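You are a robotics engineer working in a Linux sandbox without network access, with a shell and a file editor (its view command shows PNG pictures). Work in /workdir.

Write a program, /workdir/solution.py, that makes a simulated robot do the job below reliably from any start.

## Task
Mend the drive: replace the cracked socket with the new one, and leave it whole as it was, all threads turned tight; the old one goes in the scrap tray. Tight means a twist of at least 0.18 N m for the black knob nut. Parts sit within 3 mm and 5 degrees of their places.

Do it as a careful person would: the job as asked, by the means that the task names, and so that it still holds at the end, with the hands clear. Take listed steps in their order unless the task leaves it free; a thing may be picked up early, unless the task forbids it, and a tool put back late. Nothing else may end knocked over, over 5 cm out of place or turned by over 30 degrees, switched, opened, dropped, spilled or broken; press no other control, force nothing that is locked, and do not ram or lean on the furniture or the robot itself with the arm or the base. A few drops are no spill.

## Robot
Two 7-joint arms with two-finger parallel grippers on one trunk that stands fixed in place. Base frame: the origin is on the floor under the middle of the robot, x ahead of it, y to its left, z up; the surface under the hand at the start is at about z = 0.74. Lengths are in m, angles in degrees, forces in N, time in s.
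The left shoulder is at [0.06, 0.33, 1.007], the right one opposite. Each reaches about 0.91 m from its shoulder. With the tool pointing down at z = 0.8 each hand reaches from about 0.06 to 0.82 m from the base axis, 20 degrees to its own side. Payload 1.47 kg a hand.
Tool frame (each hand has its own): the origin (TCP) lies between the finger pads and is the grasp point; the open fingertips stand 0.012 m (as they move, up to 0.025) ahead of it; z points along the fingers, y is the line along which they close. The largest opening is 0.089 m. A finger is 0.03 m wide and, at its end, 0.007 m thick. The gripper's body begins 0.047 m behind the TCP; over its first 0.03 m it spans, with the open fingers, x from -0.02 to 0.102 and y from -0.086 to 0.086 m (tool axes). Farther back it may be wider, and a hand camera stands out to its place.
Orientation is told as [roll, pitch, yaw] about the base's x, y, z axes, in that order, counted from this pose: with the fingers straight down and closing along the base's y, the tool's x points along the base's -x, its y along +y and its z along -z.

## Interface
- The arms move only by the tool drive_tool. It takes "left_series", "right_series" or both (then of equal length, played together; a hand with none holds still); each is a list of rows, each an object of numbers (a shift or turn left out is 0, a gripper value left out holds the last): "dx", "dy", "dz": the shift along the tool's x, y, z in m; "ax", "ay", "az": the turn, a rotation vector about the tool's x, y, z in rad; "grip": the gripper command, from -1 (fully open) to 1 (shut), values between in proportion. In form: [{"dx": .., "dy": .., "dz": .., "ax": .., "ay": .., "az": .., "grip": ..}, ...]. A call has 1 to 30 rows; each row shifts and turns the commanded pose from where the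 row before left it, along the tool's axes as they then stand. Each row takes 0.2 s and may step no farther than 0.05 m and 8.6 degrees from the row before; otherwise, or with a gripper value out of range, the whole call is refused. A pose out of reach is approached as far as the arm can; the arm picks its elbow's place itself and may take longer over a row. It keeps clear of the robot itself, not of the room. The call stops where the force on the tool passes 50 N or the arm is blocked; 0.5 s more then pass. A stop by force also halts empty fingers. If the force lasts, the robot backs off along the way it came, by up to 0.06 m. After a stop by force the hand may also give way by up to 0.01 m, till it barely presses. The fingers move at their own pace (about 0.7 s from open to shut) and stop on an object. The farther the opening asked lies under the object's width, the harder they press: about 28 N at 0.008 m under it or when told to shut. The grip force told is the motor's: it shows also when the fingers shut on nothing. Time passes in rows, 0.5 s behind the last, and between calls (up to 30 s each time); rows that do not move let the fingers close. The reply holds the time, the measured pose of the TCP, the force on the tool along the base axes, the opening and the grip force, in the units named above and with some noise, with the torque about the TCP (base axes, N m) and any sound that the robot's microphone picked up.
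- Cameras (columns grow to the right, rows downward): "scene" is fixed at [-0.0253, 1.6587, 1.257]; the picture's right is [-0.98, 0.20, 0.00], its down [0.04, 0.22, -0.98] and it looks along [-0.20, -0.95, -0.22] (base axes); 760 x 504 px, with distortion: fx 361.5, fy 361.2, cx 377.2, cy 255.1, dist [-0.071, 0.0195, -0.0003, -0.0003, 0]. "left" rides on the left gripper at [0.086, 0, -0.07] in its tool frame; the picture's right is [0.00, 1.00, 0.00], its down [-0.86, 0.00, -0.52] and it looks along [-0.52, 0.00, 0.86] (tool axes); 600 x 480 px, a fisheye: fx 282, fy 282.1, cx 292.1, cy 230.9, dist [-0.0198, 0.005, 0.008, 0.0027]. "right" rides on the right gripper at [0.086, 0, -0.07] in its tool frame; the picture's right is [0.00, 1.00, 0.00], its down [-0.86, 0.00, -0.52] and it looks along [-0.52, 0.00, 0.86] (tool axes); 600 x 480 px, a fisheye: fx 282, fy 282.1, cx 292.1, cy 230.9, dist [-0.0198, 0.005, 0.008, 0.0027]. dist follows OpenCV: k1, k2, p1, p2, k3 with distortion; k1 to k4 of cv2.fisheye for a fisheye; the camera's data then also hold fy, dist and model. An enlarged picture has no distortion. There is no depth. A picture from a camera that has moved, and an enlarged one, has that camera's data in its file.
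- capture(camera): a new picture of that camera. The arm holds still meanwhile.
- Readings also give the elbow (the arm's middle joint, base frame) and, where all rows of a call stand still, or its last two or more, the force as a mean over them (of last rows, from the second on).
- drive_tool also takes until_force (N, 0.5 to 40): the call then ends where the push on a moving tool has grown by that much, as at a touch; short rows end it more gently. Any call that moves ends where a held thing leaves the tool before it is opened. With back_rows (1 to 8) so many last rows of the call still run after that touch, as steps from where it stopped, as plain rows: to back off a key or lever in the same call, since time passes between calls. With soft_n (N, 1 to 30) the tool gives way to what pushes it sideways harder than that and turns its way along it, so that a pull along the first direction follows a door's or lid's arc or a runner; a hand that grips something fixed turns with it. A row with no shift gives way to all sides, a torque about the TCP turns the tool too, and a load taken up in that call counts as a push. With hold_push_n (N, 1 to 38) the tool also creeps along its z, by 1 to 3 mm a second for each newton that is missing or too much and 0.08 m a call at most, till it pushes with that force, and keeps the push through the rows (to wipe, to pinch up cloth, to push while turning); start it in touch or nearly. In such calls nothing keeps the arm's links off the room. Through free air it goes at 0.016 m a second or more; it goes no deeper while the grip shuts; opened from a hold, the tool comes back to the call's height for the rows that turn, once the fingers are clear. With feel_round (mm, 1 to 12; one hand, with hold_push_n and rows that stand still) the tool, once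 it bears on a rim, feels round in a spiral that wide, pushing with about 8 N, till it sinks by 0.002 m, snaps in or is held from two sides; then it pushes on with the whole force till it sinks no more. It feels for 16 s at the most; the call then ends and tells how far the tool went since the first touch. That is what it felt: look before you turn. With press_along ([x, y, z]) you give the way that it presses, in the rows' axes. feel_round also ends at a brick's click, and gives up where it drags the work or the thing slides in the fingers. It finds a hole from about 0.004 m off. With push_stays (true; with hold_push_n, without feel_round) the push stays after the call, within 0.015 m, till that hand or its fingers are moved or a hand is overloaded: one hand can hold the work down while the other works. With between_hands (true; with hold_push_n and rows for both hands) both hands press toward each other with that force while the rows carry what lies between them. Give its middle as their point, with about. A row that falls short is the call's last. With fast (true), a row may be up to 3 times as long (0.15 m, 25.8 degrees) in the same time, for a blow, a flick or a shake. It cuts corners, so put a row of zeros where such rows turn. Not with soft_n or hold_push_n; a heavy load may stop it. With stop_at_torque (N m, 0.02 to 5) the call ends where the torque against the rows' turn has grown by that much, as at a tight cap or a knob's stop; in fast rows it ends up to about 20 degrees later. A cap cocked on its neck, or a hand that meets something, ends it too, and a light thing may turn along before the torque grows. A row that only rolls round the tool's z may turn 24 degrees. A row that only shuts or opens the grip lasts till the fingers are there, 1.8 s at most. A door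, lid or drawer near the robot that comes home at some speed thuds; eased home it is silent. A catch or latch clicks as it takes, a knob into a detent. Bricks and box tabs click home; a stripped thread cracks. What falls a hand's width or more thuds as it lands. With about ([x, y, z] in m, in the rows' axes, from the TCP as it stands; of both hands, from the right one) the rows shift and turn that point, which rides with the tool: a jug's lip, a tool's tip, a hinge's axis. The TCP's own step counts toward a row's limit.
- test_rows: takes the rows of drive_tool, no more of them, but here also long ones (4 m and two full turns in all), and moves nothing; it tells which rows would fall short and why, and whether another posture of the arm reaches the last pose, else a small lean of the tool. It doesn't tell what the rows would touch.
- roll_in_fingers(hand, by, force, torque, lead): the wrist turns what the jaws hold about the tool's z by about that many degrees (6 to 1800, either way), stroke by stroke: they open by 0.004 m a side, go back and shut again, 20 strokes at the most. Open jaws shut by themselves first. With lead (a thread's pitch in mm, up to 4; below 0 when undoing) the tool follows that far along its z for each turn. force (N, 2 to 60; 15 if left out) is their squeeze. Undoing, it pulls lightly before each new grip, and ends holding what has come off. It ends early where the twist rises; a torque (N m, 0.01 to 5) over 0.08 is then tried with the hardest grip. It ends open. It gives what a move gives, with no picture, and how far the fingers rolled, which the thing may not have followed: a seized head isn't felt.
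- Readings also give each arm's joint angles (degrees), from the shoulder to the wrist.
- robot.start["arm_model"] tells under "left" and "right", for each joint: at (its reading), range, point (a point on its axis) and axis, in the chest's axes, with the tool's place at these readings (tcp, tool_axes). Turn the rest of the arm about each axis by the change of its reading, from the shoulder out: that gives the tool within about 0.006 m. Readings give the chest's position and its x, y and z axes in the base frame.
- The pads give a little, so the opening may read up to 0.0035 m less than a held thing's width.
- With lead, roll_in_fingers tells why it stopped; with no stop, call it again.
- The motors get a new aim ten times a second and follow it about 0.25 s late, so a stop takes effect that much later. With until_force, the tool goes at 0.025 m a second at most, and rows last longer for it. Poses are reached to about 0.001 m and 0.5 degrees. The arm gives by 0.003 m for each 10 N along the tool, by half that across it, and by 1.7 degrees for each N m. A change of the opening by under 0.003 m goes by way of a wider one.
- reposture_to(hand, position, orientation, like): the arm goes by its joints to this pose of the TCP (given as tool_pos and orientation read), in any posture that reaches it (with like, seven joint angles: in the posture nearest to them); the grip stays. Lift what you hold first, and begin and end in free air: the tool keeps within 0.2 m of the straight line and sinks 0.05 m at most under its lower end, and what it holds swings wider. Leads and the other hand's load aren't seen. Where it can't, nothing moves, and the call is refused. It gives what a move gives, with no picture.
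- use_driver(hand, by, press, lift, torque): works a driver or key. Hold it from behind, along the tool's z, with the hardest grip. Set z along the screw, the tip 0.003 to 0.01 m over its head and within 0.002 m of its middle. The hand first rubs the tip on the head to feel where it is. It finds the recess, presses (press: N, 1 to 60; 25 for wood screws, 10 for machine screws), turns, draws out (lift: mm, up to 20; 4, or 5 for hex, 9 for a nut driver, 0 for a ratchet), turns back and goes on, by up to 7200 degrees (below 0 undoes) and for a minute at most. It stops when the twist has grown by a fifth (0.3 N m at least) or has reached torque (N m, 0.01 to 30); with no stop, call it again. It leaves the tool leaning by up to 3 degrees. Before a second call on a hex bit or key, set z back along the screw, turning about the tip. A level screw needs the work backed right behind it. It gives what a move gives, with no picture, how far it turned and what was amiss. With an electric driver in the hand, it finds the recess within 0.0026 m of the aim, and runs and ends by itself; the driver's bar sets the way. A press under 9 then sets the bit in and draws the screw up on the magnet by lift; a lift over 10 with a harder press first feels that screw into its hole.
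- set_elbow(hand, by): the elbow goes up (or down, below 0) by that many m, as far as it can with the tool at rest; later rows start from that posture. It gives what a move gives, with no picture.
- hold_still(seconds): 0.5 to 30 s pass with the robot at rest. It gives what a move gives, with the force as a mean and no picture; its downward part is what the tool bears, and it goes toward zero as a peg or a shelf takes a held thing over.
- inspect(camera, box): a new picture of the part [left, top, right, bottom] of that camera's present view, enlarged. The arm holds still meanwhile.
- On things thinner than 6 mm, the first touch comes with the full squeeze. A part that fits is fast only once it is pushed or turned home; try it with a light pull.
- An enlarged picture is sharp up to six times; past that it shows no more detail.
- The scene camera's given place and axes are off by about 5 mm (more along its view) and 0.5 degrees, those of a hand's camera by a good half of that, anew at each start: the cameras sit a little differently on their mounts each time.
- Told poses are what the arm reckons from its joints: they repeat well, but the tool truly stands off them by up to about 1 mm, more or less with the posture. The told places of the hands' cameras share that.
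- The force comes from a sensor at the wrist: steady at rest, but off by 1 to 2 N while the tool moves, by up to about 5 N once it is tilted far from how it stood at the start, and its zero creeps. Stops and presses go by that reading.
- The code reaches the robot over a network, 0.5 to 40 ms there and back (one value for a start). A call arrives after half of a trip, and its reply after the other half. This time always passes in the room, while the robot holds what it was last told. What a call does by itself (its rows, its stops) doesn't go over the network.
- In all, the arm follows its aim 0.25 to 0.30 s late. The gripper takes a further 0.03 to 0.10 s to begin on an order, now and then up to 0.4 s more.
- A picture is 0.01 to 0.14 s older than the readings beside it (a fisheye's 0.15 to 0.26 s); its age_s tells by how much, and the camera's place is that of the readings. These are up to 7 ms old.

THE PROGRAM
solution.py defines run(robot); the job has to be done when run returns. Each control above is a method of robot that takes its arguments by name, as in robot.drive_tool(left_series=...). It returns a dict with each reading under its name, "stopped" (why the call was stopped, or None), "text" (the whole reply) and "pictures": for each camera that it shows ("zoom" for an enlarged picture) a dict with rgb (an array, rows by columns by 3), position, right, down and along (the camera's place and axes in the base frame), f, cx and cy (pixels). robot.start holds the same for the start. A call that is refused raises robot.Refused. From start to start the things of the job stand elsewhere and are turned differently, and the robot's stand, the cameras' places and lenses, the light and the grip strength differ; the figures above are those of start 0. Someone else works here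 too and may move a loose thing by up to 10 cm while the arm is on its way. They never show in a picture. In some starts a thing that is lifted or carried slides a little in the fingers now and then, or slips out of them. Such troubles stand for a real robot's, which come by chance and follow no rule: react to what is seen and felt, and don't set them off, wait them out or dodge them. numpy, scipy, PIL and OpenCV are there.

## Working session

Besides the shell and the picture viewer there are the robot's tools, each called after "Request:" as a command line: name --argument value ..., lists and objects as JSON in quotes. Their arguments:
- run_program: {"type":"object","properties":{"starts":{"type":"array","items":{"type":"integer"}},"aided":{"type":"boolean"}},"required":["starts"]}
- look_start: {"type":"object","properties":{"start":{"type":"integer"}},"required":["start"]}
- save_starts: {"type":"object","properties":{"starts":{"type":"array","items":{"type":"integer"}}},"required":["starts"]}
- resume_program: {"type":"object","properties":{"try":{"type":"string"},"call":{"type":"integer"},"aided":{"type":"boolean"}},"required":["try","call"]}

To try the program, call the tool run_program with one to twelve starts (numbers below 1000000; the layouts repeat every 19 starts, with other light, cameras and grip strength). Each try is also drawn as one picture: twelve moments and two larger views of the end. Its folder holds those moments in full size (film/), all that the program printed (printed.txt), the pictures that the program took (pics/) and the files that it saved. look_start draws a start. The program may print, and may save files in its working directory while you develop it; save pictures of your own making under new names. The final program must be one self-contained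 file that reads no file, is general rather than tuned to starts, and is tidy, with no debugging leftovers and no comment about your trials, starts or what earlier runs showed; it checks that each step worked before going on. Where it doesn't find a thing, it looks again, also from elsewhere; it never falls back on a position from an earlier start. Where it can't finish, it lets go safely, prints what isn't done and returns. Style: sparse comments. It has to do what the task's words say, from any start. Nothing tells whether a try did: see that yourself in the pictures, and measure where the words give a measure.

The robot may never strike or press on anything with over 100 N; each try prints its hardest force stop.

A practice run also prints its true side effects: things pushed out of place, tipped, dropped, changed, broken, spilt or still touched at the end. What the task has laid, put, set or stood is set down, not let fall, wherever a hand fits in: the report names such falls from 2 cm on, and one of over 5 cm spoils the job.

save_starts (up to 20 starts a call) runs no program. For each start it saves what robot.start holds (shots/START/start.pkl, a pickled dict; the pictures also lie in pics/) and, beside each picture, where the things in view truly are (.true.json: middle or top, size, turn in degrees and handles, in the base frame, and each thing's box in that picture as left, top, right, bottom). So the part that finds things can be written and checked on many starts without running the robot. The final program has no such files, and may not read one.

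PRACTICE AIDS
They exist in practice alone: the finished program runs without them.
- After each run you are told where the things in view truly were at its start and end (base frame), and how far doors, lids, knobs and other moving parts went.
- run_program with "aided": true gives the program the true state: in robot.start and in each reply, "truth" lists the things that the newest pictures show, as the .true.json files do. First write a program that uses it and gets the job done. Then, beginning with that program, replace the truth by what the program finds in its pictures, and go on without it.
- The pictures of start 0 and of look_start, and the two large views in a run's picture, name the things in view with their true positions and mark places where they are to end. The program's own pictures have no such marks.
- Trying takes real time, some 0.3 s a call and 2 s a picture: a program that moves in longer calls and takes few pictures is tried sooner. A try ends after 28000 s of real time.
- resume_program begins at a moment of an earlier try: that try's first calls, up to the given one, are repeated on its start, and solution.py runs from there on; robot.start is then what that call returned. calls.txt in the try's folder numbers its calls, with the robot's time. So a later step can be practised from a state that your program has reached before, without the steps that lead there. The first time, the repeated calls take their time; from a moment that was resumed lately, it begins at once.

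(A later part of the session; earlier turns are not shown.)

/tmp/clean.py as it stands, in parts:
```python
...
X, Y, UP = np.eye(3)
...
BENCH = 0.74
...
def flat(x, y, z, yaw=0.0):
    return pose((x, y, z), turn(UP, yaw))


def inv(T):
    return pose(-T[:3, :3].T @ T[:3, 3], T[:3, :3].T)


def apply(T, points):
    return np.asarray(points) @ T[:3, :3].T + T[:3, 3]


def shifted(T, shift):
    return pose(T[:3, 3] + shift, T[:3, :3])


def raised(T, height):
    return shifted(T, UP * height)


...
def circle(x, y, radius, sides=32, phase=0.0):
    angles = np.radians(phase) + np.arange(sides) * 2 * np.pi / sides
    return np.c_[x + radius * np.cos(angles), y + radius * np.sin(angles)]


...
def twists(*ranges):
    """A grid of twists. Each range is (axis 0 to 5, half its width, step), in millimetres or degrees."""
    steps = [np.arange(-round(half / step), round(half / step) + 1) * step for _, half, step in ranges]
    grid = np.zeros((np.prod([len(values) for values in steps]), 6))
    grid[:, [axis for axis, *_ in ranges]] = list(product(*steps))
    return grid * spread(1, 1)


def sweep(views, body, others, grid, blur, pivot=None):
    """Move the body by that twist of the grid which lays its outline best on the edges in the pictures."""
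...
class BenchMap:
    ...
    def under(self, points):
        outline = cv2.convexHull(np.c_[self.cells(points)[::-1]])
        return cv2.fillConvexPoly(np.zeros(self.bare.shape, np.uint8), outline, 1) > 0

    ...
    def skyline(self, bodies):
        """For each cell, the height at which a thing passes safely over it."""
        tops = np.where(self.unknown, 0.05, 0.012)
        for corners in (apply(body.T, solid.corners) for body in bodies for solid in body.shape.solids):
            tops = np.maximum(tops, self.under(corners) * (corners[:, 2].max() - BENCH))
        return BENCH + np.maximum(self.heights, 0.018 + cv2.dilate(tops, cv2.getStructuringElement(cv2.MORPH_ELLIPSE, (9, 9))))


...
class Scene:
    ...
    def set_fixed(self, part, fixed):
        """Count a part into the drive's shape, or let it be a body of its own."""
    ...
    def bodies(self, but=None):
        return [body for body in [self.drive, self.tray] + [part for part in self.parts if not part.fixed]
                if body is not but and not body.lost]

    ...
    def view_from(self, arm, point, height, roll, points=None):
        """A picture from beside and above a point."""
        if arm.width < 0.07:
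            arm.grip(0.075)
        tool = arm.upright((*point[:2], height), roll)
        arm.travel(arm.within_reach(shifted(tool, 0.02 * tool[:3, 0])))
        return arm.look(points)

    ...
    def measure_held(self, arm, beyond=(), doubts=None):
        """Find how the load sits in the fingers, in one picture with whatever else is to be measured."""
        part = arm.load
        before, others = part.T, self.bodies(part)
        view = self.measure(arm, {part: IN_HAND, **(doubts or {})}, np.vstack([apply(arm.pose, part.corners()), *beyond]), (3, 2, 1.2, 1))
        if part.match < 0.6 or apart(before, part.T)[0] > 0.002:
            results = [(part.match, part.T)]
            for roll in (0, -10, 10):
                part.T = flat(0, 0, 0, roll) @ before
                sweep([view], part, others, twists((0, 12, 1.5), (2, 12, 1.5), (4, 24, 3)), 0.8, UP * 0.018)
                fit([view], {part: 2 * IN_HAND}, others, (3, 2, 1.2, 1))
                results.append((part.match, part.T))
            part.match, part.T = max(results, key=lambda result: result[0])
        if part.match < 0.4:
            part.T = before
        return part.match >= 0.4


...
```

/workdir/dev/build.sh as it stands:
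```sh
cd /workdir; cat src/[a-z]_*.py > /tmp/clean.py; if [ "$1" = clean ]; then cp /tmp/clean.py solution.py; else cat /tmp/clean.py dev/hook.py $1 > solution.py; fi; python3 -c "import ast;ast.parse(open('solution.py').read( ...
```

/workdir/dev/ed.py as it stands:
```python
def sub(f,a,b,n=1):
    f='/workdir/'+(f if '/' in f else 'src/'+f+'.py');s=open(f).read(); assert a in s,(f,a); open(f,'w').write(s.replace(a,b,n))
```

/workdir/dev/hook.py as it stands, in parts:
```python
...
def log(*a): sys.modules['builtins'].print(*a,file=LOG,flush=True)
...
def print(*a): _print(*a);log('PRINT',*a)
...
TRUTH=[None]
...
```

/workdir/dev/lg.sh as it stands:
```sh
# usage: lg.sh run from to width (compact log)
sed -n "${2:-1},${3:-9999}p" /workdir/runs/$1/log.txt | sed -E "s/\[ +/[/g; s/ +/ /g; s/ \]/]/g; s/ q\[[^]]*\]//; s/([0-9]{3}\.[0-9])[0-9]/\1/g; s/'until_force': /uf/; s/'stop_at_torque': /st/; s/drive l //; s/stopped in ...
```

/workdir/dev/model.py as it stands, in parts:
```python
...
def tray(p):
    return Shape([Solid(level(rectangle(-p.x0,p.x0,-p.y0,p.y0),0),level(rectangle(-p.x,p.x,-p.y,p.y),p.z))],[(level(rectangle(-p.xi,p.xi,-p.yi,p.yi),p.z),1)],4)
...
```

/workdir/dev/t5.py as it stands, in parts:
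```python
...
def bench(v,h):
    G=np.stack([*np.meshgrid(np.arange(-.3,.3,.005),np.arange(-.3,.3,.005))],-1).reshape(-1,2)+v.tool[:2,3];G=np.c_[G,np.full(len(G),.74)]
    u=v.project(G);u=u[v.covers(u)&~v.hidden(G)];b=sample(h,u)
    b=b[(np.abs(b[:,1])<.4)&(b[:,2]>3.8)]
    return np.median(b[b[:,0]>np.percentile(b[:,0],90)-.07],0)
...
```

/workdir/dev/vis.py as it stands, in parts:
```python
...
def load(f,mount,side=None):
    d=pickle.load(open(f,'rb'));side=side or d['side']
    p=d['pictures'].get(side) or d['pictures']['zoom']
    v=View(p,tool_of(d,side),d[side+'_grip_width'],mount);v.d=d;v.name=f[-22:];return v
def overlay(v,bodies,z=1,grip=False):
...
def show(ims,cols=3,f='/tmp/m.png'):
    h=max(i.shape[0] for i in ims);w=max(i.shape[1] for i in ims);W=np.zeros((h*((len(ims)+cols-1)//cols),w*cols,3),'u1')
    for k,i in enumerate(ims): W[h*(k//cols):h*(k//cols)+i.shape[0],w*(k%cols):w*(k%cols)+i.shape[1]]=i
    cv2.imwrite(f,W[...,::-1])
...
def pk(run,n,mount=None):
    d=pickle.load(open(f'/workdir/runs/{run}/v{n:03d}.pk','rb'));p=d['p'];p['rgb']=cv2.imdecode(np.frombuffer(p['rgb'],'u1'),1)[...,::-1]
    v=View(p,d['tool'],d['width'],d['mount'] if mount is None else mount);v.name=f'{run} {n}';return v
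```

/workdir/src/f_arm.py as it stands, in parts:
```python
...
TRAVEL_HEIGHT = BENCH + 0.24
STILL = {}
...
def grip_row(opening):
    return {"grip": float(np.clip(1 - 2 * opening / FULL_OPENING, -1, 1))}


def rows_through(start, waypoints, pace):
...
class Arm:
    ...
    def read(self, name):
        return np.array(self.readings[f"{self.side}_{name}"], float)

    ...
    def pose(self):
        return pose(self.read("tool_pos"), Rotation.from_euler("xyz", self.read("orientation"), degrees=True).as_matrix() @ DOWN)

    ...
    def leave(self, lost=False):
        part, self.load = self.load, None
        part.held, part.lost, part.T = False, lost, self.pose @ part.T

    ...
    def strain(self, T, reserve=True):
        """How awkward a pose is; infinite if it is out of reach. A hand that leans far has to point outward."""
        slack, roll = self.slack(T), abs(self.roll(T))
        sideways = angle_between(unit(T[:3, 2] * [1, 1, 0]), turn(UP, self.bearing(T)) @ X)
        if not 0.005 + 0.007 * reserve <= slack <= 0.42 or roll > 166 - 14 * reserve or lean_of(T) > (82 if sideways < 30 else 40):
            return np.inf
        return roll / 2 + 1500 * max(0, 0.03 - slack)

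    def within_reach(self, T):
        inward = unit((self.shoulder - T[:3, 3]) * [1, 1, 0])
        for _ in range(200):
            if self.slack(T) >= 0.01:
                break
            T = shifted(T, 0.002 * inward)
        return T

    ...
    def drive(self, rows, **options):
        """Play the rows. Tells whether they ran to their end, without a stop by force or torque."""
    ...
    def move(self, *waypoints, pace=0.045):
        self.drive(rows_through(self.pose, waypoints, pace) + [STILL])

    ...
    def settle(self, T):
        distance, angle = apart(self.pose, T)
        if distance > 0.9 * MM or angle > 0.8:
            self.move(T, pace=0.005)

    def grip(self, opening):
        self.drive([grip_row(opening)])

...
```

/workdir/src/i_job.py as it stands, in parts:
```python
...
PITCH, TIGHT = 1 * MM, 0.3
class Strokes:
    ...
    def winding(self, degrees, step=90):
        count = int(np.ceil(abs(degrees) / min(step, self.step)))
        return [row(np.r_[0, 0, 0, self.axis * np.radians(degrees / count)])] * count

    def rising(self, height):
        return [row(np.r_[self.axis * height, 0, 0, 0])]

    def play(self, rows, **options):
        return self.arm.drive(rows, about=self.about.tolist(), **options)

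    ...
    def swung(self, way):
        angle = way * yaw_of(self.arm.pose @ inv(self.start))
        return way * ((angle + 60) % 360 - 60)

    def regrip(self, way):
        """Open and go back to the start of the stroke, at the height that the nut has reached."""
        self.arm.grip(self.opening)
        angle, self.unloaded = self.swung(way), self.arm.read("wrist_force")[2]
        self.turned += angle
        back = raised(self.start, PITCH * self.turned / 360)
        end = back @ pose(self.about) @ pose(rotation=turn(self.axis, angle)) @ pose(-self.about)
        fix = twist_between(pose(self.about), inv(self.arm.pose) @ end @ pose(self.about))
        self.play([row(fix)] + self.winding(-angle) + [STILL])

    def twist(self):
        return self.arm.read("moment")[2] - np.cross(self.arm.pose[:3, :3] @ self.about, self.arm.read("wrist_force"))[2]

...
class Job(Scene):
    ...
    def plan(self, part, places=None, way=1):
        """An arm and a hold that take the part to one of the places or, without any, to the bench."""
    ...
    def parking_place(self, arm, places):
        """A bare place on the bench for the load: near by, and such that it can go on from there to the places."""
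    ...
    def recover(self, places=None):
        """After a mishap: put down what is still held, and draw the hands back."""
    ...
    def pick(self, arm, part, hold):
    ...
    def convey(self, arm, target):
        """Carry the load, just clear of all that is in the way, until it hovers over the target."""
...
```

```bash
cd /workdir && bash dev/lg.sh 016_start19 18 44 190 | grep -v true; echo ...; bash dev/lg.sh 016_start19 76 112 190 | grep -v true;  echo ...; tail -n 34 runs/016_start19/log.txt > /dev/null; n=$(wc -l < runs/016_start19/log.txt); bash dev/lg.sh 016_start19 $((n-30)) $n 170
```

```text
 find [0, 0, 1, 2, 3, 4] new socket True m0.50 [357.5 41.13 740.1] y-84.2 t0.1 13.3s
> carry second knob nut (real 43)
> pick left second knob nut lean 0 w29 (real 43)
 c15 repos l t48 n0 p[552. 13.2 980.3] o[0. 0.1 57.9] F[-0.2 -0.1 0.2] M[0.02 -0.03 0.01] w88.8 
 c16 t49 n3 p[552. 14.3 967.9] o[0. 0.1 57.9] F[0. -0.1 0.3] M[0.01 0. 0.01] w88.8 
 c17 t50 n1 p[552. 14.3 968.] o[0. 0.1 57.9] F[-0.01 0.03 0.22] M[0.01 -0.01 0.01] w38.0 
 fit [5] dull m0.77 [569.4 117.8 740.3] y-99.6 t0.0 d[-0.05 0.97 0.36 -0.02 -0.01 0.] | second knob nut m0.87 [552.2 14.33 864.0] y-93.8 t0.0 d[0.22 0.03 0.37 0.03 0.04 -0.23] | 
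 c19 t55 n15 {uf5.0} p[552. 13.5 898.2] o[-0.2 -0.2 63.6] F[0.1 0.2 -0.1] M[-0.03 0.01 0.01] w38.0 
 fit [6] second knob nut m0.77 [552.0 14.23 864.5] y-93.9 t0.0 d[-0.15 -0.1 0.52 0.03 0. -0.12] | 
> unscrew left second knob nut lean 0 w29 (real 61)
 c21 t58 n11 {'soft_n': 1} p[552.3 13.1 898.9] o[-0.1 0.1 -115.9] F[0.74 -0.64 0.22] M[-0.03 -0.03 0.03] w29.2 
 c22 t60 n4 p[552.2 13.1 899.] o[-0.1 0.1 -116.] F[1.2 1.79 -7.58] M[0. -0.11 0.03] w29.2 
 c23 t60 n1 p[552.3 13.1 899.] o[-0.1 0.1 -116.] F[-2. 4.3 0.1] M[0.06 0. 0.03] w29.2 
 c24 t62 n1 p[552.5 12.9 899.5] o[0. 0.1 -116.] F[-0.43 0.91 -1.01] M[0.02 -0.03 0.] w38.4 
 c25 t65 n11 p[551. 13.5 897.4] o[0.2 -0.3 63.5] F[-0.1 0.1 -0.1] M[-0.01 -0.02 0.01] w38.4 
 c26 t68 n11 {'soft_n': 1} p[552.1 12.9 898.2] o[-0.2 0.2 -116.5] F[0.05 -0.85 0.31] M[0.01 0.04 0.04] w29.2 
 c27 t70 n4 p[552.1 12.9 898.2] o[-0.2 0.2 -116.5] F[2.73 -2.12 -6.3] M[-0.05 -0.07 0.04] w29.2 
 c28 t70 n1 p[552.1 12.9 898.2] o[-0.2 0.2 -116.5] F[-0.2 -0.2 0.2] M[0. 0. 0.04] w29.2 
 c29 t71 n1 p[552.1 12.9 898.3] o[-0.2 0.2 -116.] F[-0.15 0. -0.02] M[0.02 -0.03 0.01] w38.4 
 c30 t74 n11 p[552.2 13.3 899.4] o[-0.3 -0.2 63.2] F[-0.1 -0.3 0.2] M[0.04 -0.02 0.01] w38.4 
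 c31 t77 n11 {'soft_n': 1} p[552.2 12.9 899.9] o[0.1 0.4 -116.3] F[1.49 -0.29 0.04] M[0.01 -0.05 0.04] w29.2 
 c32 t79 n4 p[552. 12.9 899.9] o[0.2 0.4 -116.4] F[4.76 -0.2 -5.57] M[-0.08 -0.24 0.01] w29.2 
 c33 t79 n1 p[552.1 12.9 899.9] o[0.2 0.4 -116.4] F[-0.4 2.9 0.4] M[-0.02 -0.1 0.03] w29.2 
 c34 t80 n1 p[551.5 12.3 900.1] o[0.2 0.4 -116.4] F[-0.14 0.79 0.12] M[0.01 0.02 0.01] w38.4 
 c35 t83 n10 p[552.5 13.7 899.3] o[-0.2 0. 63.3] F[0. -0.3 0.1] M[0.05 0. 0.01] w38.4 
...
 c67 t144 n4 p[550.9 12.2 903.4] o[0. 0.3 -116.2] F[2.45 -2.11 -5.91] M[-0.05 -0.1 0.03] w28.8 
 c68 t144 n1 p[550.9 12.2 903.4] o[0. 0.3 -116.2] F[-0.2 -0.2 0.1] M[0.01 0.02 0.03] w28.8 
 c69 t146 n1 p[550.9 12.2 903.4] o[0. 0.3 -116.2] F[-0.25 -0.15 -0.19] M[0.02 -0.03 0.01] w38.4 
 c70 t148 n11 p[552.4 13.5 902.5] o[-0.3 -0.3 63.7] F[-0.1 0. 0.] M[0. -0.01 0.01] w38.4 
 c71 t152 n11 {'soft_n': 1} p[550.8 12.4 903.5] o[0.2 0.4 -116.1] F[-0.1 -1.08 0.3] M[0.04 -0.02 0.04] w28.8 
 c72 t153 n4 p[550.8 12.4 903.5] o[0.2 0.4 -116.2] F[0.65 1.23 -7.97] M[0.06 -0.09 0.04] w28.8 
 c73 t154 n1 p[550.8 12.4 903.5] o[0.2 0.4 -116.2] F[-2.7 4. 0.1] M[0.12 0.02 0.04] w28.8 
 c74 t155 n1 p[551. 12.2 904.] o[0.3 0.4 -116.2] F[-0.55 0.32 -0.71] M[0.01 -0.02 0.01] w38.4 
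 c75 t158 n11 p[551.8 13. 903.] o[-0.3 -0.1 63.5] F[-0.2 0. -0.1] M[0. -0.04 0.01] w38.4 
 c76 t161 n11 {'soft_n': 1} p[551.5 13.2 903.5] o[-0.2 0.2 -116.3] F[-0.41 -0.75 0.21] M[0.02 0.01 0.03] w28.8 
 c77 t163 n4 p[551.5 13.3 903.5] o[-0.2 0.2 -116.3] F[2.32 -2.27 -6.16] M[-0.04 -0.1 0.04] w28.8 
 c78 t164 n1 p[551.5 13.3 903.5] o[-0.2 0.2 -116.3] F[-0.5 -0.2 0.] M[0.01 -0.02 0.04] w28.8 
 c79 t165 n1 p[551.6 13.3 903.5] o[-0.2 0.2 -116.3] F[-0.32 -0.11 -0.09] M[0.03 -0.05 0.] w38.4 
 c80 t167 n11 p[551.1 13.8 904.3] o[-0.7 -0.2 63.8] F[0.1 0.1 0.2] M[-0.01 0. 0.] w38.4 
 c81 t171 n11 {'soft_n': 1} p[550.7 13.6 904.7] o[0.7 -0.2 -116.] F[-0.09 -1.39 0.12] M[-0.01 -0.02 0.01] w28.8 
 c82 t172 n4 p[550.8 13.3 908.7] o[0.7 -0.2 -116.1] F[-0.01 -0.03 -0.02] M[-0.01 0.02 0.01] w28.8 
 c83 t173 n1 p[550.7 13.3 908.6] o[0.7 -0.2 -116.1] F[-0.04 0.01 -0.04] M[0.03 -0.02 0.] w28.8 
 c84 t174 n5 {uf15} p[551. 13.2 925.1] o[0.7 -0.2 -116.1] F[-0.1 -0.2 0.] M[0.03 -0.03 0.01] w28.8 
 fit [7] second knob nut m0.74 [-0.22 0.91 34.2] r[0.2 -0. 158.2] d[0.3 0.44 0.16 0.03 -0.08 0.78] | 
> park left (real 202)
 c86 t178 n11 p[428.6 146.2 857.5] o[-0.1 0. -145.9] F[-0.1 -0.1 0.] M[0.02 -0.02 0.01] w28.8 
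 fit [8] second knob nut m0.74 [-0.12 1.16 33.96] r[0.2 0. 158.6] d[0.1 0.25 -0.24 0.01 -0.1 0.45] | 
 c88 t182 n18 {uf5.0} p[430.1 145.6 779.6] o[-0.2 -0.1 -145.9] F[-0.2 0. 0.] M[0. -0.03 0.01] w28.8 
 c89 t184 n14 {uf3} p[430.5 145.5 775.] o[-0.2 -0.1 -145.9] F[-0.2 -0.1 0.5] M[0.01 -0.03 0.01] w28.8 row 5 TOUCH 
 c90 t184 n1 p[429.6 145.2 775.2] o[-0.1 -0.1 -145.9] F[-0.28 0.07 0.34] M[-0.01 -0.07 0.01] w38.4 
 c91 t186 n6 p[431. 145.7 844.7] o[-0.1 0. -145.9] F[-0.3 -0.2 0.3] M[0.03 -0.05 0.] w38.4 
 fit [9] second knob nut m0.86 [431.0 144.6 741.1] y55.3 t0.1 d[0.14 0.07 0.1 -0. 0. -0.18] | 
> carry second knob nut (real 213)
> pick left second knob nut lean 0 w29 (real 213)
 c93 t188 n2 p[431.2 144.5 844.6] o[-0.2 -0.1 -146.9] F[0. -0.1 0.] M[0.03 -0.01 0.] w38.4 
 c94 t189 n1 p[431.2 144.6 844.6] o[-0.2 -0.1 -146.9] F[-0.11 -0.02 0.1] M[0.01 -0.02 0.01] w38.4 
 fit [10] second knob nut m0.86 [430.8 144.7 740.1] y55.3 t0.0 d[-0.24 0.19 0.16 0. 0. 0.01] | 
 c96 t193 n16 {uf5.0} p[431. 144.8 774.7] o[-0.2 -0.1 -147.4] F[0. 0.1 0.3] M[-0.01 0. 0.01] w38.4 
...
 c143 t303 n18 {'soft_n': 1, st0.1} p[551.6 14.3 901.1] o[0. 0.1 57.6] F[1.47 0.52 0.03] M[0.03 -0.07 -0.03] w28.8 
 c144 t304 n1 p[551.5 14.4 902.] o[0. 0.1 57.6] F[0.08 0.05 -0.65] M[0. 0.01 0.] w38.4 
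 c145 t306 n11 p[550.8 11.7 899.9] o[-0.1 0.1 -122.4] F[0.1 -0.1 -0.3] M[0.02 0.02 0.01] w38.4 
 c146 t311 n18 {'soft_n': 1, st0.1} p[551. 14. 899.5] o[-0.2 -0.4 57.3] F[0.93 0.02 -0.14] M[0.01 -0.03 -0.02] w28.8 
 c147 t312 n1 p[550.9 13.8 900.7] o[-0.2 -0.4 57.3] F[0.18 0. -0.78] M[0. 0.01 0.] w38.4 
 c148 t315 n11 p[550.9 11.7 899.9] o[-0.6 0.2 -122.1] F[-0.1 0.1 -0.2] M[-0.01 -0.02 0.] w38.4 
 c149 t321 n18 {'soft_n': 1, st0.1} p[550.9 13.7 899.8] o[-0.2 -0.4 58.1] F[0.94 -0.11 -0.15] M[-0.01 0.02 -0.02] w28.8 
 c150 t322 n1 p[550.9 13.7 899.8] o[-0.2 -0.4 58.1] F[0.31 0.07 -0.19] M[-0.01 0.01 -0.01] w38.4 
 c151 t324 n10 p[550.7 11.8 900.] o[-0.1 0.2 -122.5] F[0.1 -0.1 -0.2] M[0.02 0.01 0.] w38.4 
 c152 t326 n18 {'soft_n': 1, st0.1} p[549.8 12.4 899.9] o[-0.4 0.2 -128.1] F[-0.6 0.2 -0.1] M[0.01 0.04 -0.07] w28.8 row 3 TWIST 
 c153 t326 n1 p[549.8 12.4 899.9] o[-0.3 0.2 -128.] F[-0.05 -0.03 -0.19] M[0. 0. -0.01] w38.4 
 c154 t328 n3 p[550.6 11.5 900.1] o[-0.3 0.2 -122.2] F[-0.1 -0.1 -0.3] M[0.02 -0.01 0.] w38.4 
 c155 t329 n1 p[550. 11.7 900.] o[-0.4 0.2 -122.2] F[-1.97 0.77 0.35] M[0.07 0.01 0.01] w29.6 
 c156 t329 n1 p[549.9 11.7 900.] o[-0.4 0.2 -125.1] F[-3.5 1. 0.8] M[0. -0.08 0.11] w29.6 
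 c157 t330 n1 p[549.9 11.9 900.] o[-0.5 0.1 -128.] F[-3. 0.3 0.5] M[-0.01 0.01 0.13] w29.6 
 c158 t331 n1 p[549.9 12.5 900.2] o[-0.4 0.2 -130.9] F[-3.3 0.9 0.8] M[-0.02 -0.04 0.14] w29.2 
 c159 t332 n1 p[549.9 12.5 900.1] o[-0.4 -0.2 -134.1] F[-2.4 0.6 0.6] M[0.13 0.1 0.18] w29.2 
 c160 t333 n1 p[549.8 12.5 900.1] o[-0.4 0.1 -136.8] F[-3.6 1.9 1.1] M[0.03 0.05 0.18] w29.2 
 c161 t334 n1 p[549.8 12.4 900.1] o[-0.5 0.1 -139.6] F[-4.3 2.1 1.2] M[0.05 -0.03 0.2] w28.8 
 c162 t334 n1 p[549.9 12.6 900.] o[-0.4 -0.1 -142.7] F[-3.9 1.9 0.9] M[-0.05 0.05 0.26] w28.8 
 c163 t335 n1 p[549.8 12.6 900.] o[-0.4 0.2 -145.8] F[-4.4 2.2 1.5] M[0.05 0.12 0.31] w28.8 
 c164 t336 n1 p[549.8 12.6 900.] o[-0.4 0.2 -145.9] F[-0.15 -0.06 -0.22] M[0.04 0.01 0.] w38.4 
 c165 t338 n7 p[550.1 11.5 969.6] o[-0.2 0.1 -146.1] F[0.1 0.1 0.] M[-0.01 0.01 0.] w38.4 
 fit [18] dull m0.78 [569.3 116.5 740.4] y-100.0 t0.2 d[0.12 -0.34 -0.02 0. -0.08 -0.11] | second knob nut m0.91 [550.8 12.36 864.5] y-79.6 t0.0 d[0.33 -0.15 -0.07 -0.02 
 true {[0.563, 0.118, 0.805] y-100.0 t0} {[0.587, 0.22, 0.873] y-100.0 t0} {[0.551, 0.013, 0.873] y50.0 t0}
PRINT The drive is mended.
> recover (real 360)
 c167 t340 n2 p[551.2 11.8 979.3] o[-0.2 0.1 -146.1] F[0. 0.3 -0.2] M[-0.04 0.01 -0.01] w38.4 
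 c168 repos l t342 n0 p[279.5 490.2 1097.2] o[0. 0.1 -144.1] F[0.1 -0.1 -0.1] M[0.02 0.01 0.] w38.4 
 c169 t343 n3 p[280.3 490. 1097.3] o[-0.1 0.1 -144.1] F[0.22 -0.12 -0.22] M[0.02 0.02 -0.01] w38.4 
END real 363
```

```bash
cd /workdir && bash dev/lg.sh 016_start30 19 42 180 | grep -v true; echo ...; n=$(grep -n "does not sit" runs/016_start30/log.txt | head -1 | cut -d: -f1); NOM=1 bash dev/lg.sh 016_start30 $((n-22)) $((n+48)) 170 | grep -v "repos\| n3 p"
```

```text
 find [0, 0, 2, 3, 4, 5] red True m0.62 [581.8 -245.7 738.2] y60.5 t0.1 5.1s
> hunt new socket (real 38)
 find [0, 0, 2, 3, 4, 5] new socket True m0.48 [478.9 -63.48 740.] y-143.5 t0.0 13.4s
> carry second knob nut (real 52)
> pick left second knob nut lean 19 w29 (real 52)
 c18 repos l t59 n0 p[705.4 19.2 980.5] o[0.1 19. 92.] F[-0.1 0. -0.1] M[-0.02 -0.01 0.02] w88.8 
 c19 t60 n3 p[705.9 19.6 962.] o[-0.2 19. 92.4] F[-0.1 -0.4 -0.2] M[0.05 -0.01 0.] w88.8 
 c20 t61 n1 p[705.9 19.6 962.2] o[-0.3 19.1 92.4] F[-0.05 -0.26 -0.22] M[0.04 -0.01 0.] w38.1 
 fit [6] dull m0.81 [662.8 84.38 740.0] y-65.3 t0.1 d[-0.37 0.5 0.09 -0.12 0.01 0.03] | second knob nut m0.87 [706.9 -10.62 863.9] y-59.6 t0.0 d[-0.06 -0.07 0.24 -0.01 0. -0.27] | 
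 c22 t65 n15 {uf5.0} p[705.6 -2.7 897.5] o[0.1 18.9 97.4] F[0.1 -0.2 -0.1] M[0.02 0.01 -0.01] w38.1 
 fit [7] second knob nut m0.88 [707.2 -10.54 864.3] y-59.7 t0.1 d[0.33 0.08 0.43 -0.04 0.04 -0.06] | 
> unscrew left second knob nut lean 19 w29 (real 68)
 c24 t69 n14 {'soft_n': 1} p[698.6 -12.3 898.5] o[0.3 18.9 -172.7] F[0.11 -2.16 0.03] M[-0.06 -0.08 -0.06] w29.2 
 c25 t70 n4 p[698.6 -12.4 898.5] o[-0.1 18.8 -172.8] F[2.48 -3.77 -4.47] M[0.02 -0.06 -0.04] w29.2 
 c26 t71 n1 p[698.6 -12.3 898.5] o[0. 18.9 -172.8] F[-0.3 -2.7 -0.2] M[0.12 -0.02 -0.06] w29.2 
 c27 t72 n1 p[698.9 -11. 898.4] o[0. 18.9 -172.8] F[0.13 -0.98 -0.24] M[0.05 -0.05 0.03] w38.3 
 c28 t75 n13 p[705.9 -3.6 897.6] o[0.5 18.8 97.5] F[0. -0.3 -0.3] M[0.03 0. 0.01] w38.3 
 c29 t79 n14 {'soft_n': 1} p[699.2 -12.3 897.8] o[0.2 18.8 -172.3] F[-0.07 -0.25 0.04] M[-0.05 -0.04 -0.04] w29.2 
 c30 t80 n4 p[699.3 -12.3 897.8] o[0. 18.8 -172.4] F[2.99 -3.61 -4.6] M[0. -0.09 -0.03] w29.2 
 c31 t81 n1 p[699.3 -12.3 897.8] o[0. 18.8 -172.4] F[1.3 -2.6 -0.3] M[0.03 0. -0.02] w29.2 
 c32 t82 n1 p[698.7 -11.2 898.2] o[0. 18.8 -172.4] F[0.12 -0.39 -0.41] M[-0.01 -0.03 0.] w38.3 
 c33 t86 n14 p[705.2 -2.8 897.5] o[0.4 19. 97.8] F[-0.4 -0.3 0.] M[0.05 -0.05 0.02] w38.3 
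...
 c139 t300 n14 {'soft_n': 1} p[693.8 -12.7 903.4] o[0.3 18.9 -176.3] F[-1.89 -5.04 -0.09] w29.2 
 c140 t301 n4 p[693.9 -12.7 903.5] o[0.3 18.7 -176.3] F[-0.33 -5.36 -4.42] w29.2 
 c141 t302 n1 p[693.9 -12.7 903.5] o[0.3 18.8 -176.3] F[-2.9 -4.1 -0.1] w29.2 
 c142 t303 n1 p[693.9 -12.7 903.6] o[0.3 18.8 -176.3] F[-0.31 0.23 -0.34] w37.5 
 c143 t306 n13 p[707.3 2.5 902.9] o[-0.3 18.8 97.7] F[0. 0. -0.7] w37.5 
 c144 t310 n14 {'soft_n': 1} p[693. -12. 903.3] o[0.4 18.9 -178.3] F[-1.24 -5.89 -0.28] w29.7 
 c145 t311 n4 p[693.1 -12. 903.4] o[0.3 18.7 -178.3] F[1.4 -6.6 -4.8] w29.7 
 c146 t312 n1 p[693.1 -12.1 903.3] o[0.2 18.8 -178.3] F[-0.9 -5.6 0.] w29.7 
 c147 t313 n1 p[693.1 -12.1 903.4] o[0.2 18.8 -178.4] F[-0.07 0.18 -0.14] w37.5 
 c148 t316 n13 p[707.9 3.7 903.4] o[0.1 18.9 98.2] F[0. 0.1 -0.2] w37.5 
 c149 t320 n14 {'soft_n': 1} p[693.9 -10.7 904.6] o[3.2 17.4 -176.2] F[-1.47 -4.99 -0.19] w29.7 
 c150 t321 n4 p[695.5 -5.3 908.3] o[2.9 17.6 -175.7] F[0.02 -0.06 -0.55] w29.7 
 c151 t322 n1 p[695.6 -5.4 908.3] o[2.9 17.6 -175.7] F[0.04 0.15 -0.53] w29.7 
 c152 t324 n5 {uf15} p[695.5 -5.7 924.9] o[2.9 17.6 -175.7] F[-0.1 0.2 -0.5] w29.7 
 fit [8] second knob nut m0.11 [-3.12 -0.82 34.5] r[-7.8 17.4 155.8] d[0.28 -0.01 0.21 0. -0.11 -0.04] | 
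 true {[0.62, 0.179, 0.873] y-65.0 t0} {[0.709, -0.006, 0.9] y-50.0 t3}
 fit [8] second knob nut m0.14 [-8.9 -0.31 29.65] r[2. -5.1 156.7] d[-0.42 0.5 -0.12 0.12 0.39 -0.15] | 
 true {[0.62, 0.179, 0.873] y-65.0 t0} {[0.709, -0.006, 0.9] y-50.0 t3}
 fit [8] second knob nut m0.14 [-5.35 -0.59 29.48] r[5.5 -2.7 147.] d[0.21 -0.39 -0.33 -0.08 -0.15 -0.49] | 
 true {[0.62, 0.179, 0.873] y-65.0 t0} {[0.709, -0.006, 0.9] y-50.0 t3}
 fit [8] second knob nut m0.14 [0.49 -1.14 21.94] r[-2. -6. 166.9] d[-0.2 0.25 -0.25 0.04 0.02 0.49] | 
 true {[0.62, 0.179, 0.873] y-65.0 t0} {[0.709, -0.006, 0.9] y-50.0 t3}
PRINT second knob nut: it does not sit in the fingers as it should
> recover (real 335)
 c154 t326 n5 {uf15} p[695.7 -6.3 940.] o[2.9 17.6 -175.7] F[-0.1 0.1 -0.6] w29.7 
> park left (real 336)
 c155 t330 n13 p[512.7 72.8 822.5] o[-0.1 18.6 153.3] F[0. 0. -0.8] w29.7 
 fit [9] second knob nut m0.10 [-3.22 -0.86 34.45] r[-7.7 17.4 155.8] d[0.18 -0.06 0.16 -0.01 -0.08 -0.02] | 
 true {[0.62, 0.179, 0.873] y-65.0 t0} {[0.525, 0.067, 0.798] y-80.0 t1}
 fit [9] second knob nut m0.21 [15.29 -1.2 22.02] r[2. -4.7 156.5] d[-0.23 -0.39 -0.25 -0.11 0.01 -0.44] | 
 true {[0.62, 0.179, 0.873] y-65.0 t0} {[0.525, 0.067, 0.798] y-80.0 t1}
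 fit [9] second knob nut m0.26 [15.2 -0.39 21.44] r[5.6 -2.9 147.4] d[-0.24 -0.19 -0.87 -0.02 0.12 -0.17] | 
 true {[0.62, 0.179, 0.873] y-65.0 t0} {[0.525, 0.067, 0.798] y-80.0 t1}
 fit [9] second knob nut m0.21 [12.05 -1.02 21.87] r[-2.1 -5.9 166.3] d[0.86 0.37 -0.32 0.09 -0.17 -0.16] | 
 true {[0.62, 0.179, 0.873] y-65.0 t0} {[0.525, 0.067, 0.798] y-80.0 t1}
 c157 t333 n11 {uf5.0} p[512. 73.3 778.4] o[0.2 19.2 153.4] F[-0.1 0.1 -0.2] w29.7 
 c158 t335 n14 {uf3} p[512.5 72.5 774.2] o[0.2 19.2 153.4] F[-0.1 0.3 0.1] w29.7 row 5 TOUCH 
 c159 t336 n1 p[512.5 72.5 774.2] o[0.2 19.2 153.4] F[-0.09 0.29 -0.22] w37.5 
 c160 t338 n6 p[491.3 82.9 840.5] o[0.2 19.3 153.4] F[-0.1 0.5 -0.5] w37.5 
 c161 t339 n1 p[491.2 83.8 840.4] o[0.2 19.3 153.4] F[-0.05 0.24 -0.37] w74.8 
 c162 t341 n5 p[492. 83.1 980.] o[0.2 19.3 153.4] F[-0.1 0.3 -0.3] w74.8 
 find [10, 11, 12] second knob nut False m0.00 [520.0 69.5 740.6] y-3.6 t0.3 2.8s
 find [13, 14, 15, 16] second knob nut False m0.00 [520.0 69.5 740.6] y-3.6 t0.3 18.7s
PRINT second knob nut: the second knob nut is nowhere to be seen
> recover (real 405)
 find [17, 18, 19] second knob nut True m0.31 [669.0 82.5 754.2] y133.1 t90.0 2.9s
 c194 t417 n4 p[666.5 111.5 936.3] o[0.4 0.3 -91.2] F[0.2 0. -0.2] w74.8 
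 c196 t418 n2 p[666.5 112.2 979.9] o[0.4 0.2 -91.1] F[0.4 -0.1 -0.6] w74.8 
 c198 t422 n4 p[683.6 84.4 934.7] o[0. 0.1 158.6] F[0.3 -0.1 -0.7] w74.8 
```

```bash
cd /workdir && cat > dev/pv.py <<'E'
# pv.py run n n n ... : show saved views (raw, or the fitted overlay with j prefix)
exec(open('/workdir/dev/vis.py').read())
ims=[]
for a in sys.argv[2:]:
    if a[0]=='j': im=cv2.imread('/workdir/runs/%s/v%03d.jpg'%(sys.argv[1],int(a[1:])))[...,::-1]
    else: im=overlay(pk(sys.argv[1],int(a)),[])
    ims.append(cv2.resize(im,None,fx=420/im.shape[0],fy=420/im.shape[0],interpolation=cv2.INTER_AREA))
show(ims,3)
E
python3 dev/pv.py 016_start30 j7 8 9 10 11 12; grep -c . runs/016_start30/log.txt; grep "soft_n" runs/016_start30/log.txt | sed -E 's/ M\[.*//; s/ +/ /g' | cut -c1-130 | awk 'NR%3==0'
```

```text
528
 c34 drive l t89 n14 {'soft_n': 1} p[698.8 -12.4 899.6] o[ 0.5 18.6 -172.7] F[ 0.37 -0.81 -0.23]
 c49 drive l t118 n14 {'soft_n': 1} p[697.4 -12.9 898.4] o[ 0.1 18.9 -173.1] F[ 0.73 -2.39 -0.14]
 c64 drive l t148 n14 {'soft_n': 1} p[698. -12.8 899.8] o[ 0.2 18.8 -173.2] F[-0.21 -1.58 -0.11]
 c79 drive l t178 n14 {'soft_n': 1} p[697.4 -12.8 900. ] o[ 0.3 18.8 -173.9] F[-0.25 -2.36 -0.21]
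 c94 drive l t207 n14 {'soft_n': 1} p[697.3 -12.8 900.8] o[ 0.3 18.8 -174.3] F[-0.14 -3.66 0.05]
 c109 drive l t237 n14 {'soft_n': 1} p[696.8 -12.8 902.2] o[ 0. 18.9 -173.8] F[ 0.16 -5.07 0.14]
 c124 drive l t268 n14 {'soft_n': 1} p[695.8 -13. 902. ] o[ 0. 19.2 -174.8] F[-0.19 -4.76 0.01]
 c139 drive l t300 n14 {'soft_n': 1} p[693.8 -12.7 903.4] o[ 0.3 18.9 -176.3] F[-1.89 -5.04 -0.09]
```

View /tmp/m.png

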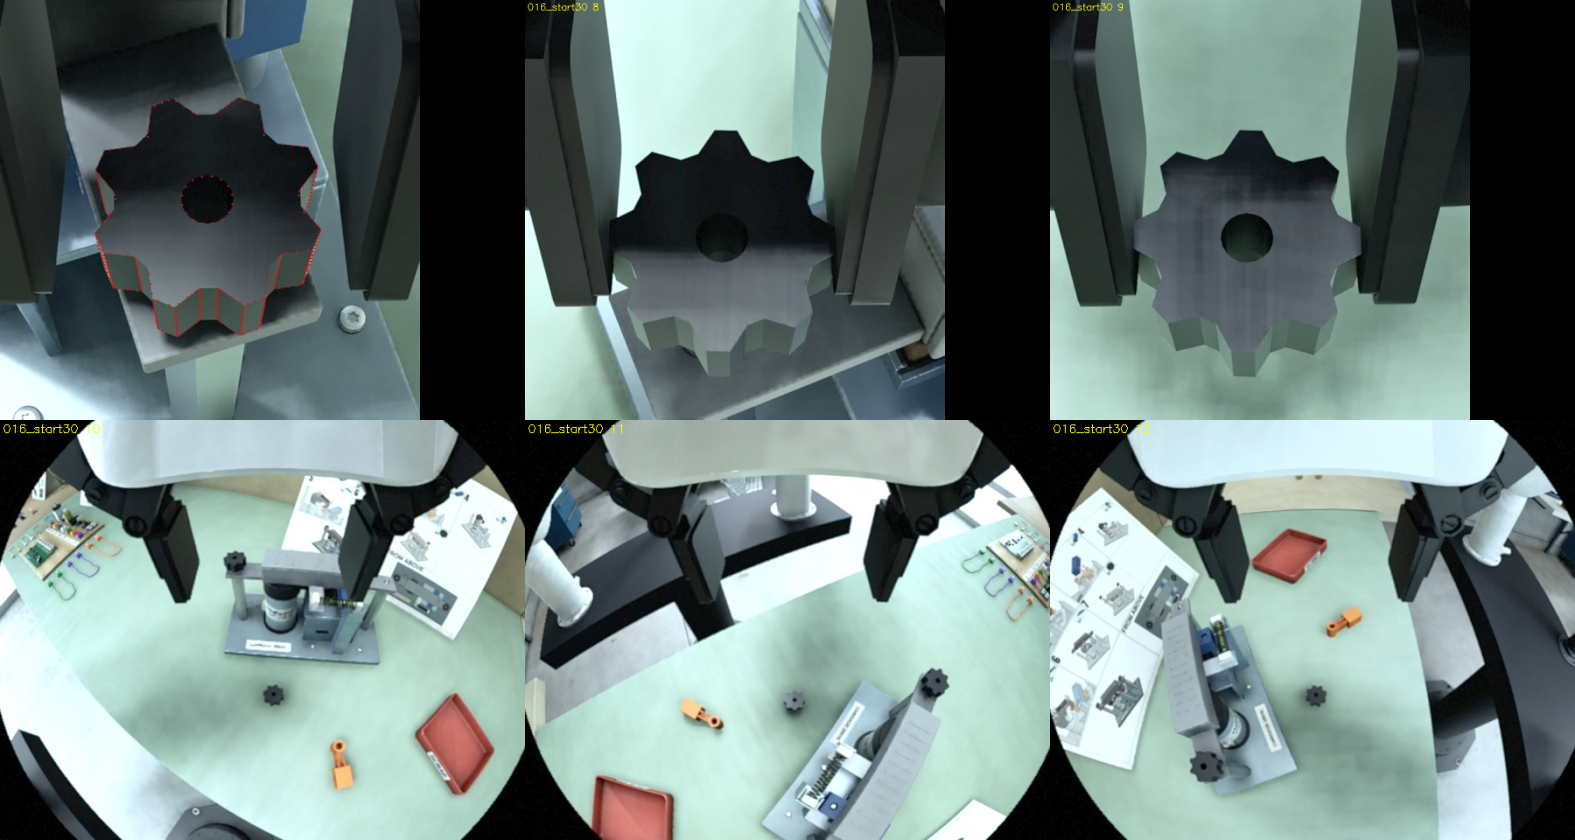

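```bash
cd /workdir && python3 - <<'E'
import pickle
d=pickle.load(open('runs/016_start30/v010.pk','rb'))
T=d['truth'];T=T if isinstance(T,list) else T['things']
for t in T[:40]:
    if 'nut' in t['name'] or 'spring' in t['name']: print(t)
print([t['name'] for t in T])
E
```

```text
{'name': 'tension spring pack', 'centre': [0.631, 0.039, 0.864], 'size': [0.061, 0.014, 0.014], 'yaw': -65.0, 'tilt': 0, 'foot_top_z': [0.857, 0.871]}
{'name': 'black knob nut', 'centre': [0.62, 0.179, 0.873], 'size': [0.03, 0.03, 0.02], 'yaw': -65.0, 'tilt': 0, 'foot_top_z': [0.863, 0.883]}
{'name': 'black knob nut', 'centre': [0.525, 0.066, 0.75], 'size': [0.03, 0.03, 0.02], 'yaw': -80.0, 'tilt': 0, 'foot_top_z': [0.74, 0.76]}
['drive frame', 'new socket', 'keeper block', 'drive motor', 'pulley guard', 'tension spring pack', 'black knob nut', 'black knob nut', 'cracked socket', 'scrap tray', 'scrap tray', 'drive leaflet']
```

```bash
cd /workdir && python3 - <<'E'
exec(open('/workdir/dev/ed.py').read())
s=open('/workdir/src/i_job.py').read()
a=s.index('        self.arm.grip(self.opening)\n        angle');b=s.index('    def twist(self)')
s=s[:a]+'''        angle = self.swung(way)
        self.turned += angle
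        self.play([grip_row(self.opening)] + self.winding(-angle) + self.rising(PITCH * angle / 360) + [STILL])
        self.arm.settle(raised(self.start, PITCH * self.turned / 360))
        self.unloaded = self.arm.read("wrist_force")[2]

'''+s[b:]
s=s.replace('count = int(np.ceil(abs(degrees) / min(step, self.step)))','count = max(1, int(np.ceil(abs(degrees) / min(step, self.step))))')
open('/workdir/src/i_job.py','w').write(s)
sub('h_scene','''            for roll in (0, -10, 10):
                part.T = flat(0, 0, 0, roll) @ before
                sweep([view], part, others, twists((0, 12, 1.5), (2, 12, 1.5), (4, 24, 3)), 0.8, UP * 0.018)
''','''            slides, rolls = twists((0, 12, 1.5), (2, 12, 1.5), (4, 24, 3)), twists((0, 2, 1), (1, 1, 1), (5, 24, 2))
            rolls[:, 3:] = rolls[:, 5:] * -arm.pose[2, :3]
            for grids in ((rolls,), (rolls, slides, rolls), (slides, rolls, slides)):
                part.T = before
                for grid in grids:
                    sweep([view], part, others, grid, 0.8, UP * 0.018)
''')
E
cat > dev/x_data.py <<'E'
def truth_of(part,near):
    T=TRUTH[0];T=T if isinstance(T,list) else T['things']
    key={'first':'knob','second':'knob'}.get(part.name.split()[0],part.name.split()[0])
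    c=[t for t in T if key in t['name'] and 'centre' in t and tuple(t['centre']) not in near]
    return c
def data_step(self,part,rng):
    if part.fixed: self.set_fixed(part,False)
    self.recover()
    arm,hold=self.plan(part) or (None,None)
    self.pick(arm,part,hold)
    P={'first':.7,'second':.7,'guard':.3,'spring':.75,'motor':.35,'keeper':.75}.get(part.name.split()[0],1)
    seat=self.drive.T@part.seat;on=rng.random()<P
    a=rng.uniform(0,6.28);d=np.array([np.cos(a),np.sin(a),0])
    if on:
        tgt=shifted(seat,d*rng.uniform(0,.04))@inv(part.T)
        if arm.strain(tgt,False)==np.inf: tgt=shifted(arm.pose,tgt[:3,3]-arm.pose[:3,3])
        self.convey(arm,tgt)
    else:
        self.convey(arm,self.parking_place(arm,None)@inv(part.T));arm.move(arm.within_reach(raised(arm.pose,rng.uniform(0,.11))))
    here=arm.pose;arm.leave(True);v=rng.uniform(0,.02)
    rows=rows_through(here,[arm.within_reach(shifted(here,(-d*(1 if on else 0)+[-.5,0,0])*v*4))],v+.001)
    rows[min(1,len(rows)-1)].update(grip_row(hold.width+.008));arm.drive(rows+[STILL]*3)
    self.recover();first=NV[0]+1;seen=[]
    for roll in (-120,0,120):
        self.view_from(arm,part.T[:3,3],TRAVEL_HEIGHT+.04,roll);seen+=truth_of(part,())
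    if part.threaded:
        seen=[t for t in seen if all(np.linalg.norm(np.array(t['centre'])-o)>.008 for o in OTHER+[apply(self.drive.T@self.parts[1].seat,(0,0,.01))]*(part is self.parts[0]))]
    if not seen: log('NOTE gone',part.name);return
    t=seen[-1];middle=np.array(t['centre']);OTHER.append(middle);others=self.bodies(part)
    height=self.bench.skyline(others)[self.bench.under(middle+circle(0,0,0.09)@np.eye(2,3))].max()
    height=np.clip(max(height,t['foot_top_z'][1]+0.06)+0.03,0,TRAVEL_HEIGHT);r=part.shape.radius*1.1+.008
    for roll in (110,0,-110): self.view_from(arm,middle,height,roll,middle+r*np.array(list(product((-1,1),repeat=3)))*.8)
    pickle.dump(dict(name=part.name,T=part.T,first=first,truth=t,drive=self.drive.T,tray=self.tray.T,parts=[(p.name,p.T,p.fixed,p.lost,p.offset) for p in self.parts]),open('drop%03d.pk'%first,'wb'))
    log('NOTE dropped',part.name,'on' if on else 'off','from z%.0f'%(1e3*(part.T[2,3]-BENCH)),'D',(1e3*apply(inv(self.drive.T),middle)).round(),'tilt',t['tilt'],'foot %.0f'%(1e3*(t['foot_top_z'][0]-BENCH)),'moved %.0f'%(1e3*np.linalg.norm((middle-part.T[:3,3])[:2])),'v',first)
OTHER=[]
def steps(self):
    rng=np.random.default_rng(int(abs(self.arms[0].wide.rgb.sum()))%100000)
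    yield 'survey',self.survey
    for p in self.parts: yield p.name,partial(data_step,self,p,rng)
Job.steps=steps
E
bash dev/build.sh dev/x_data.py
```

```text
1625 solution.py
```

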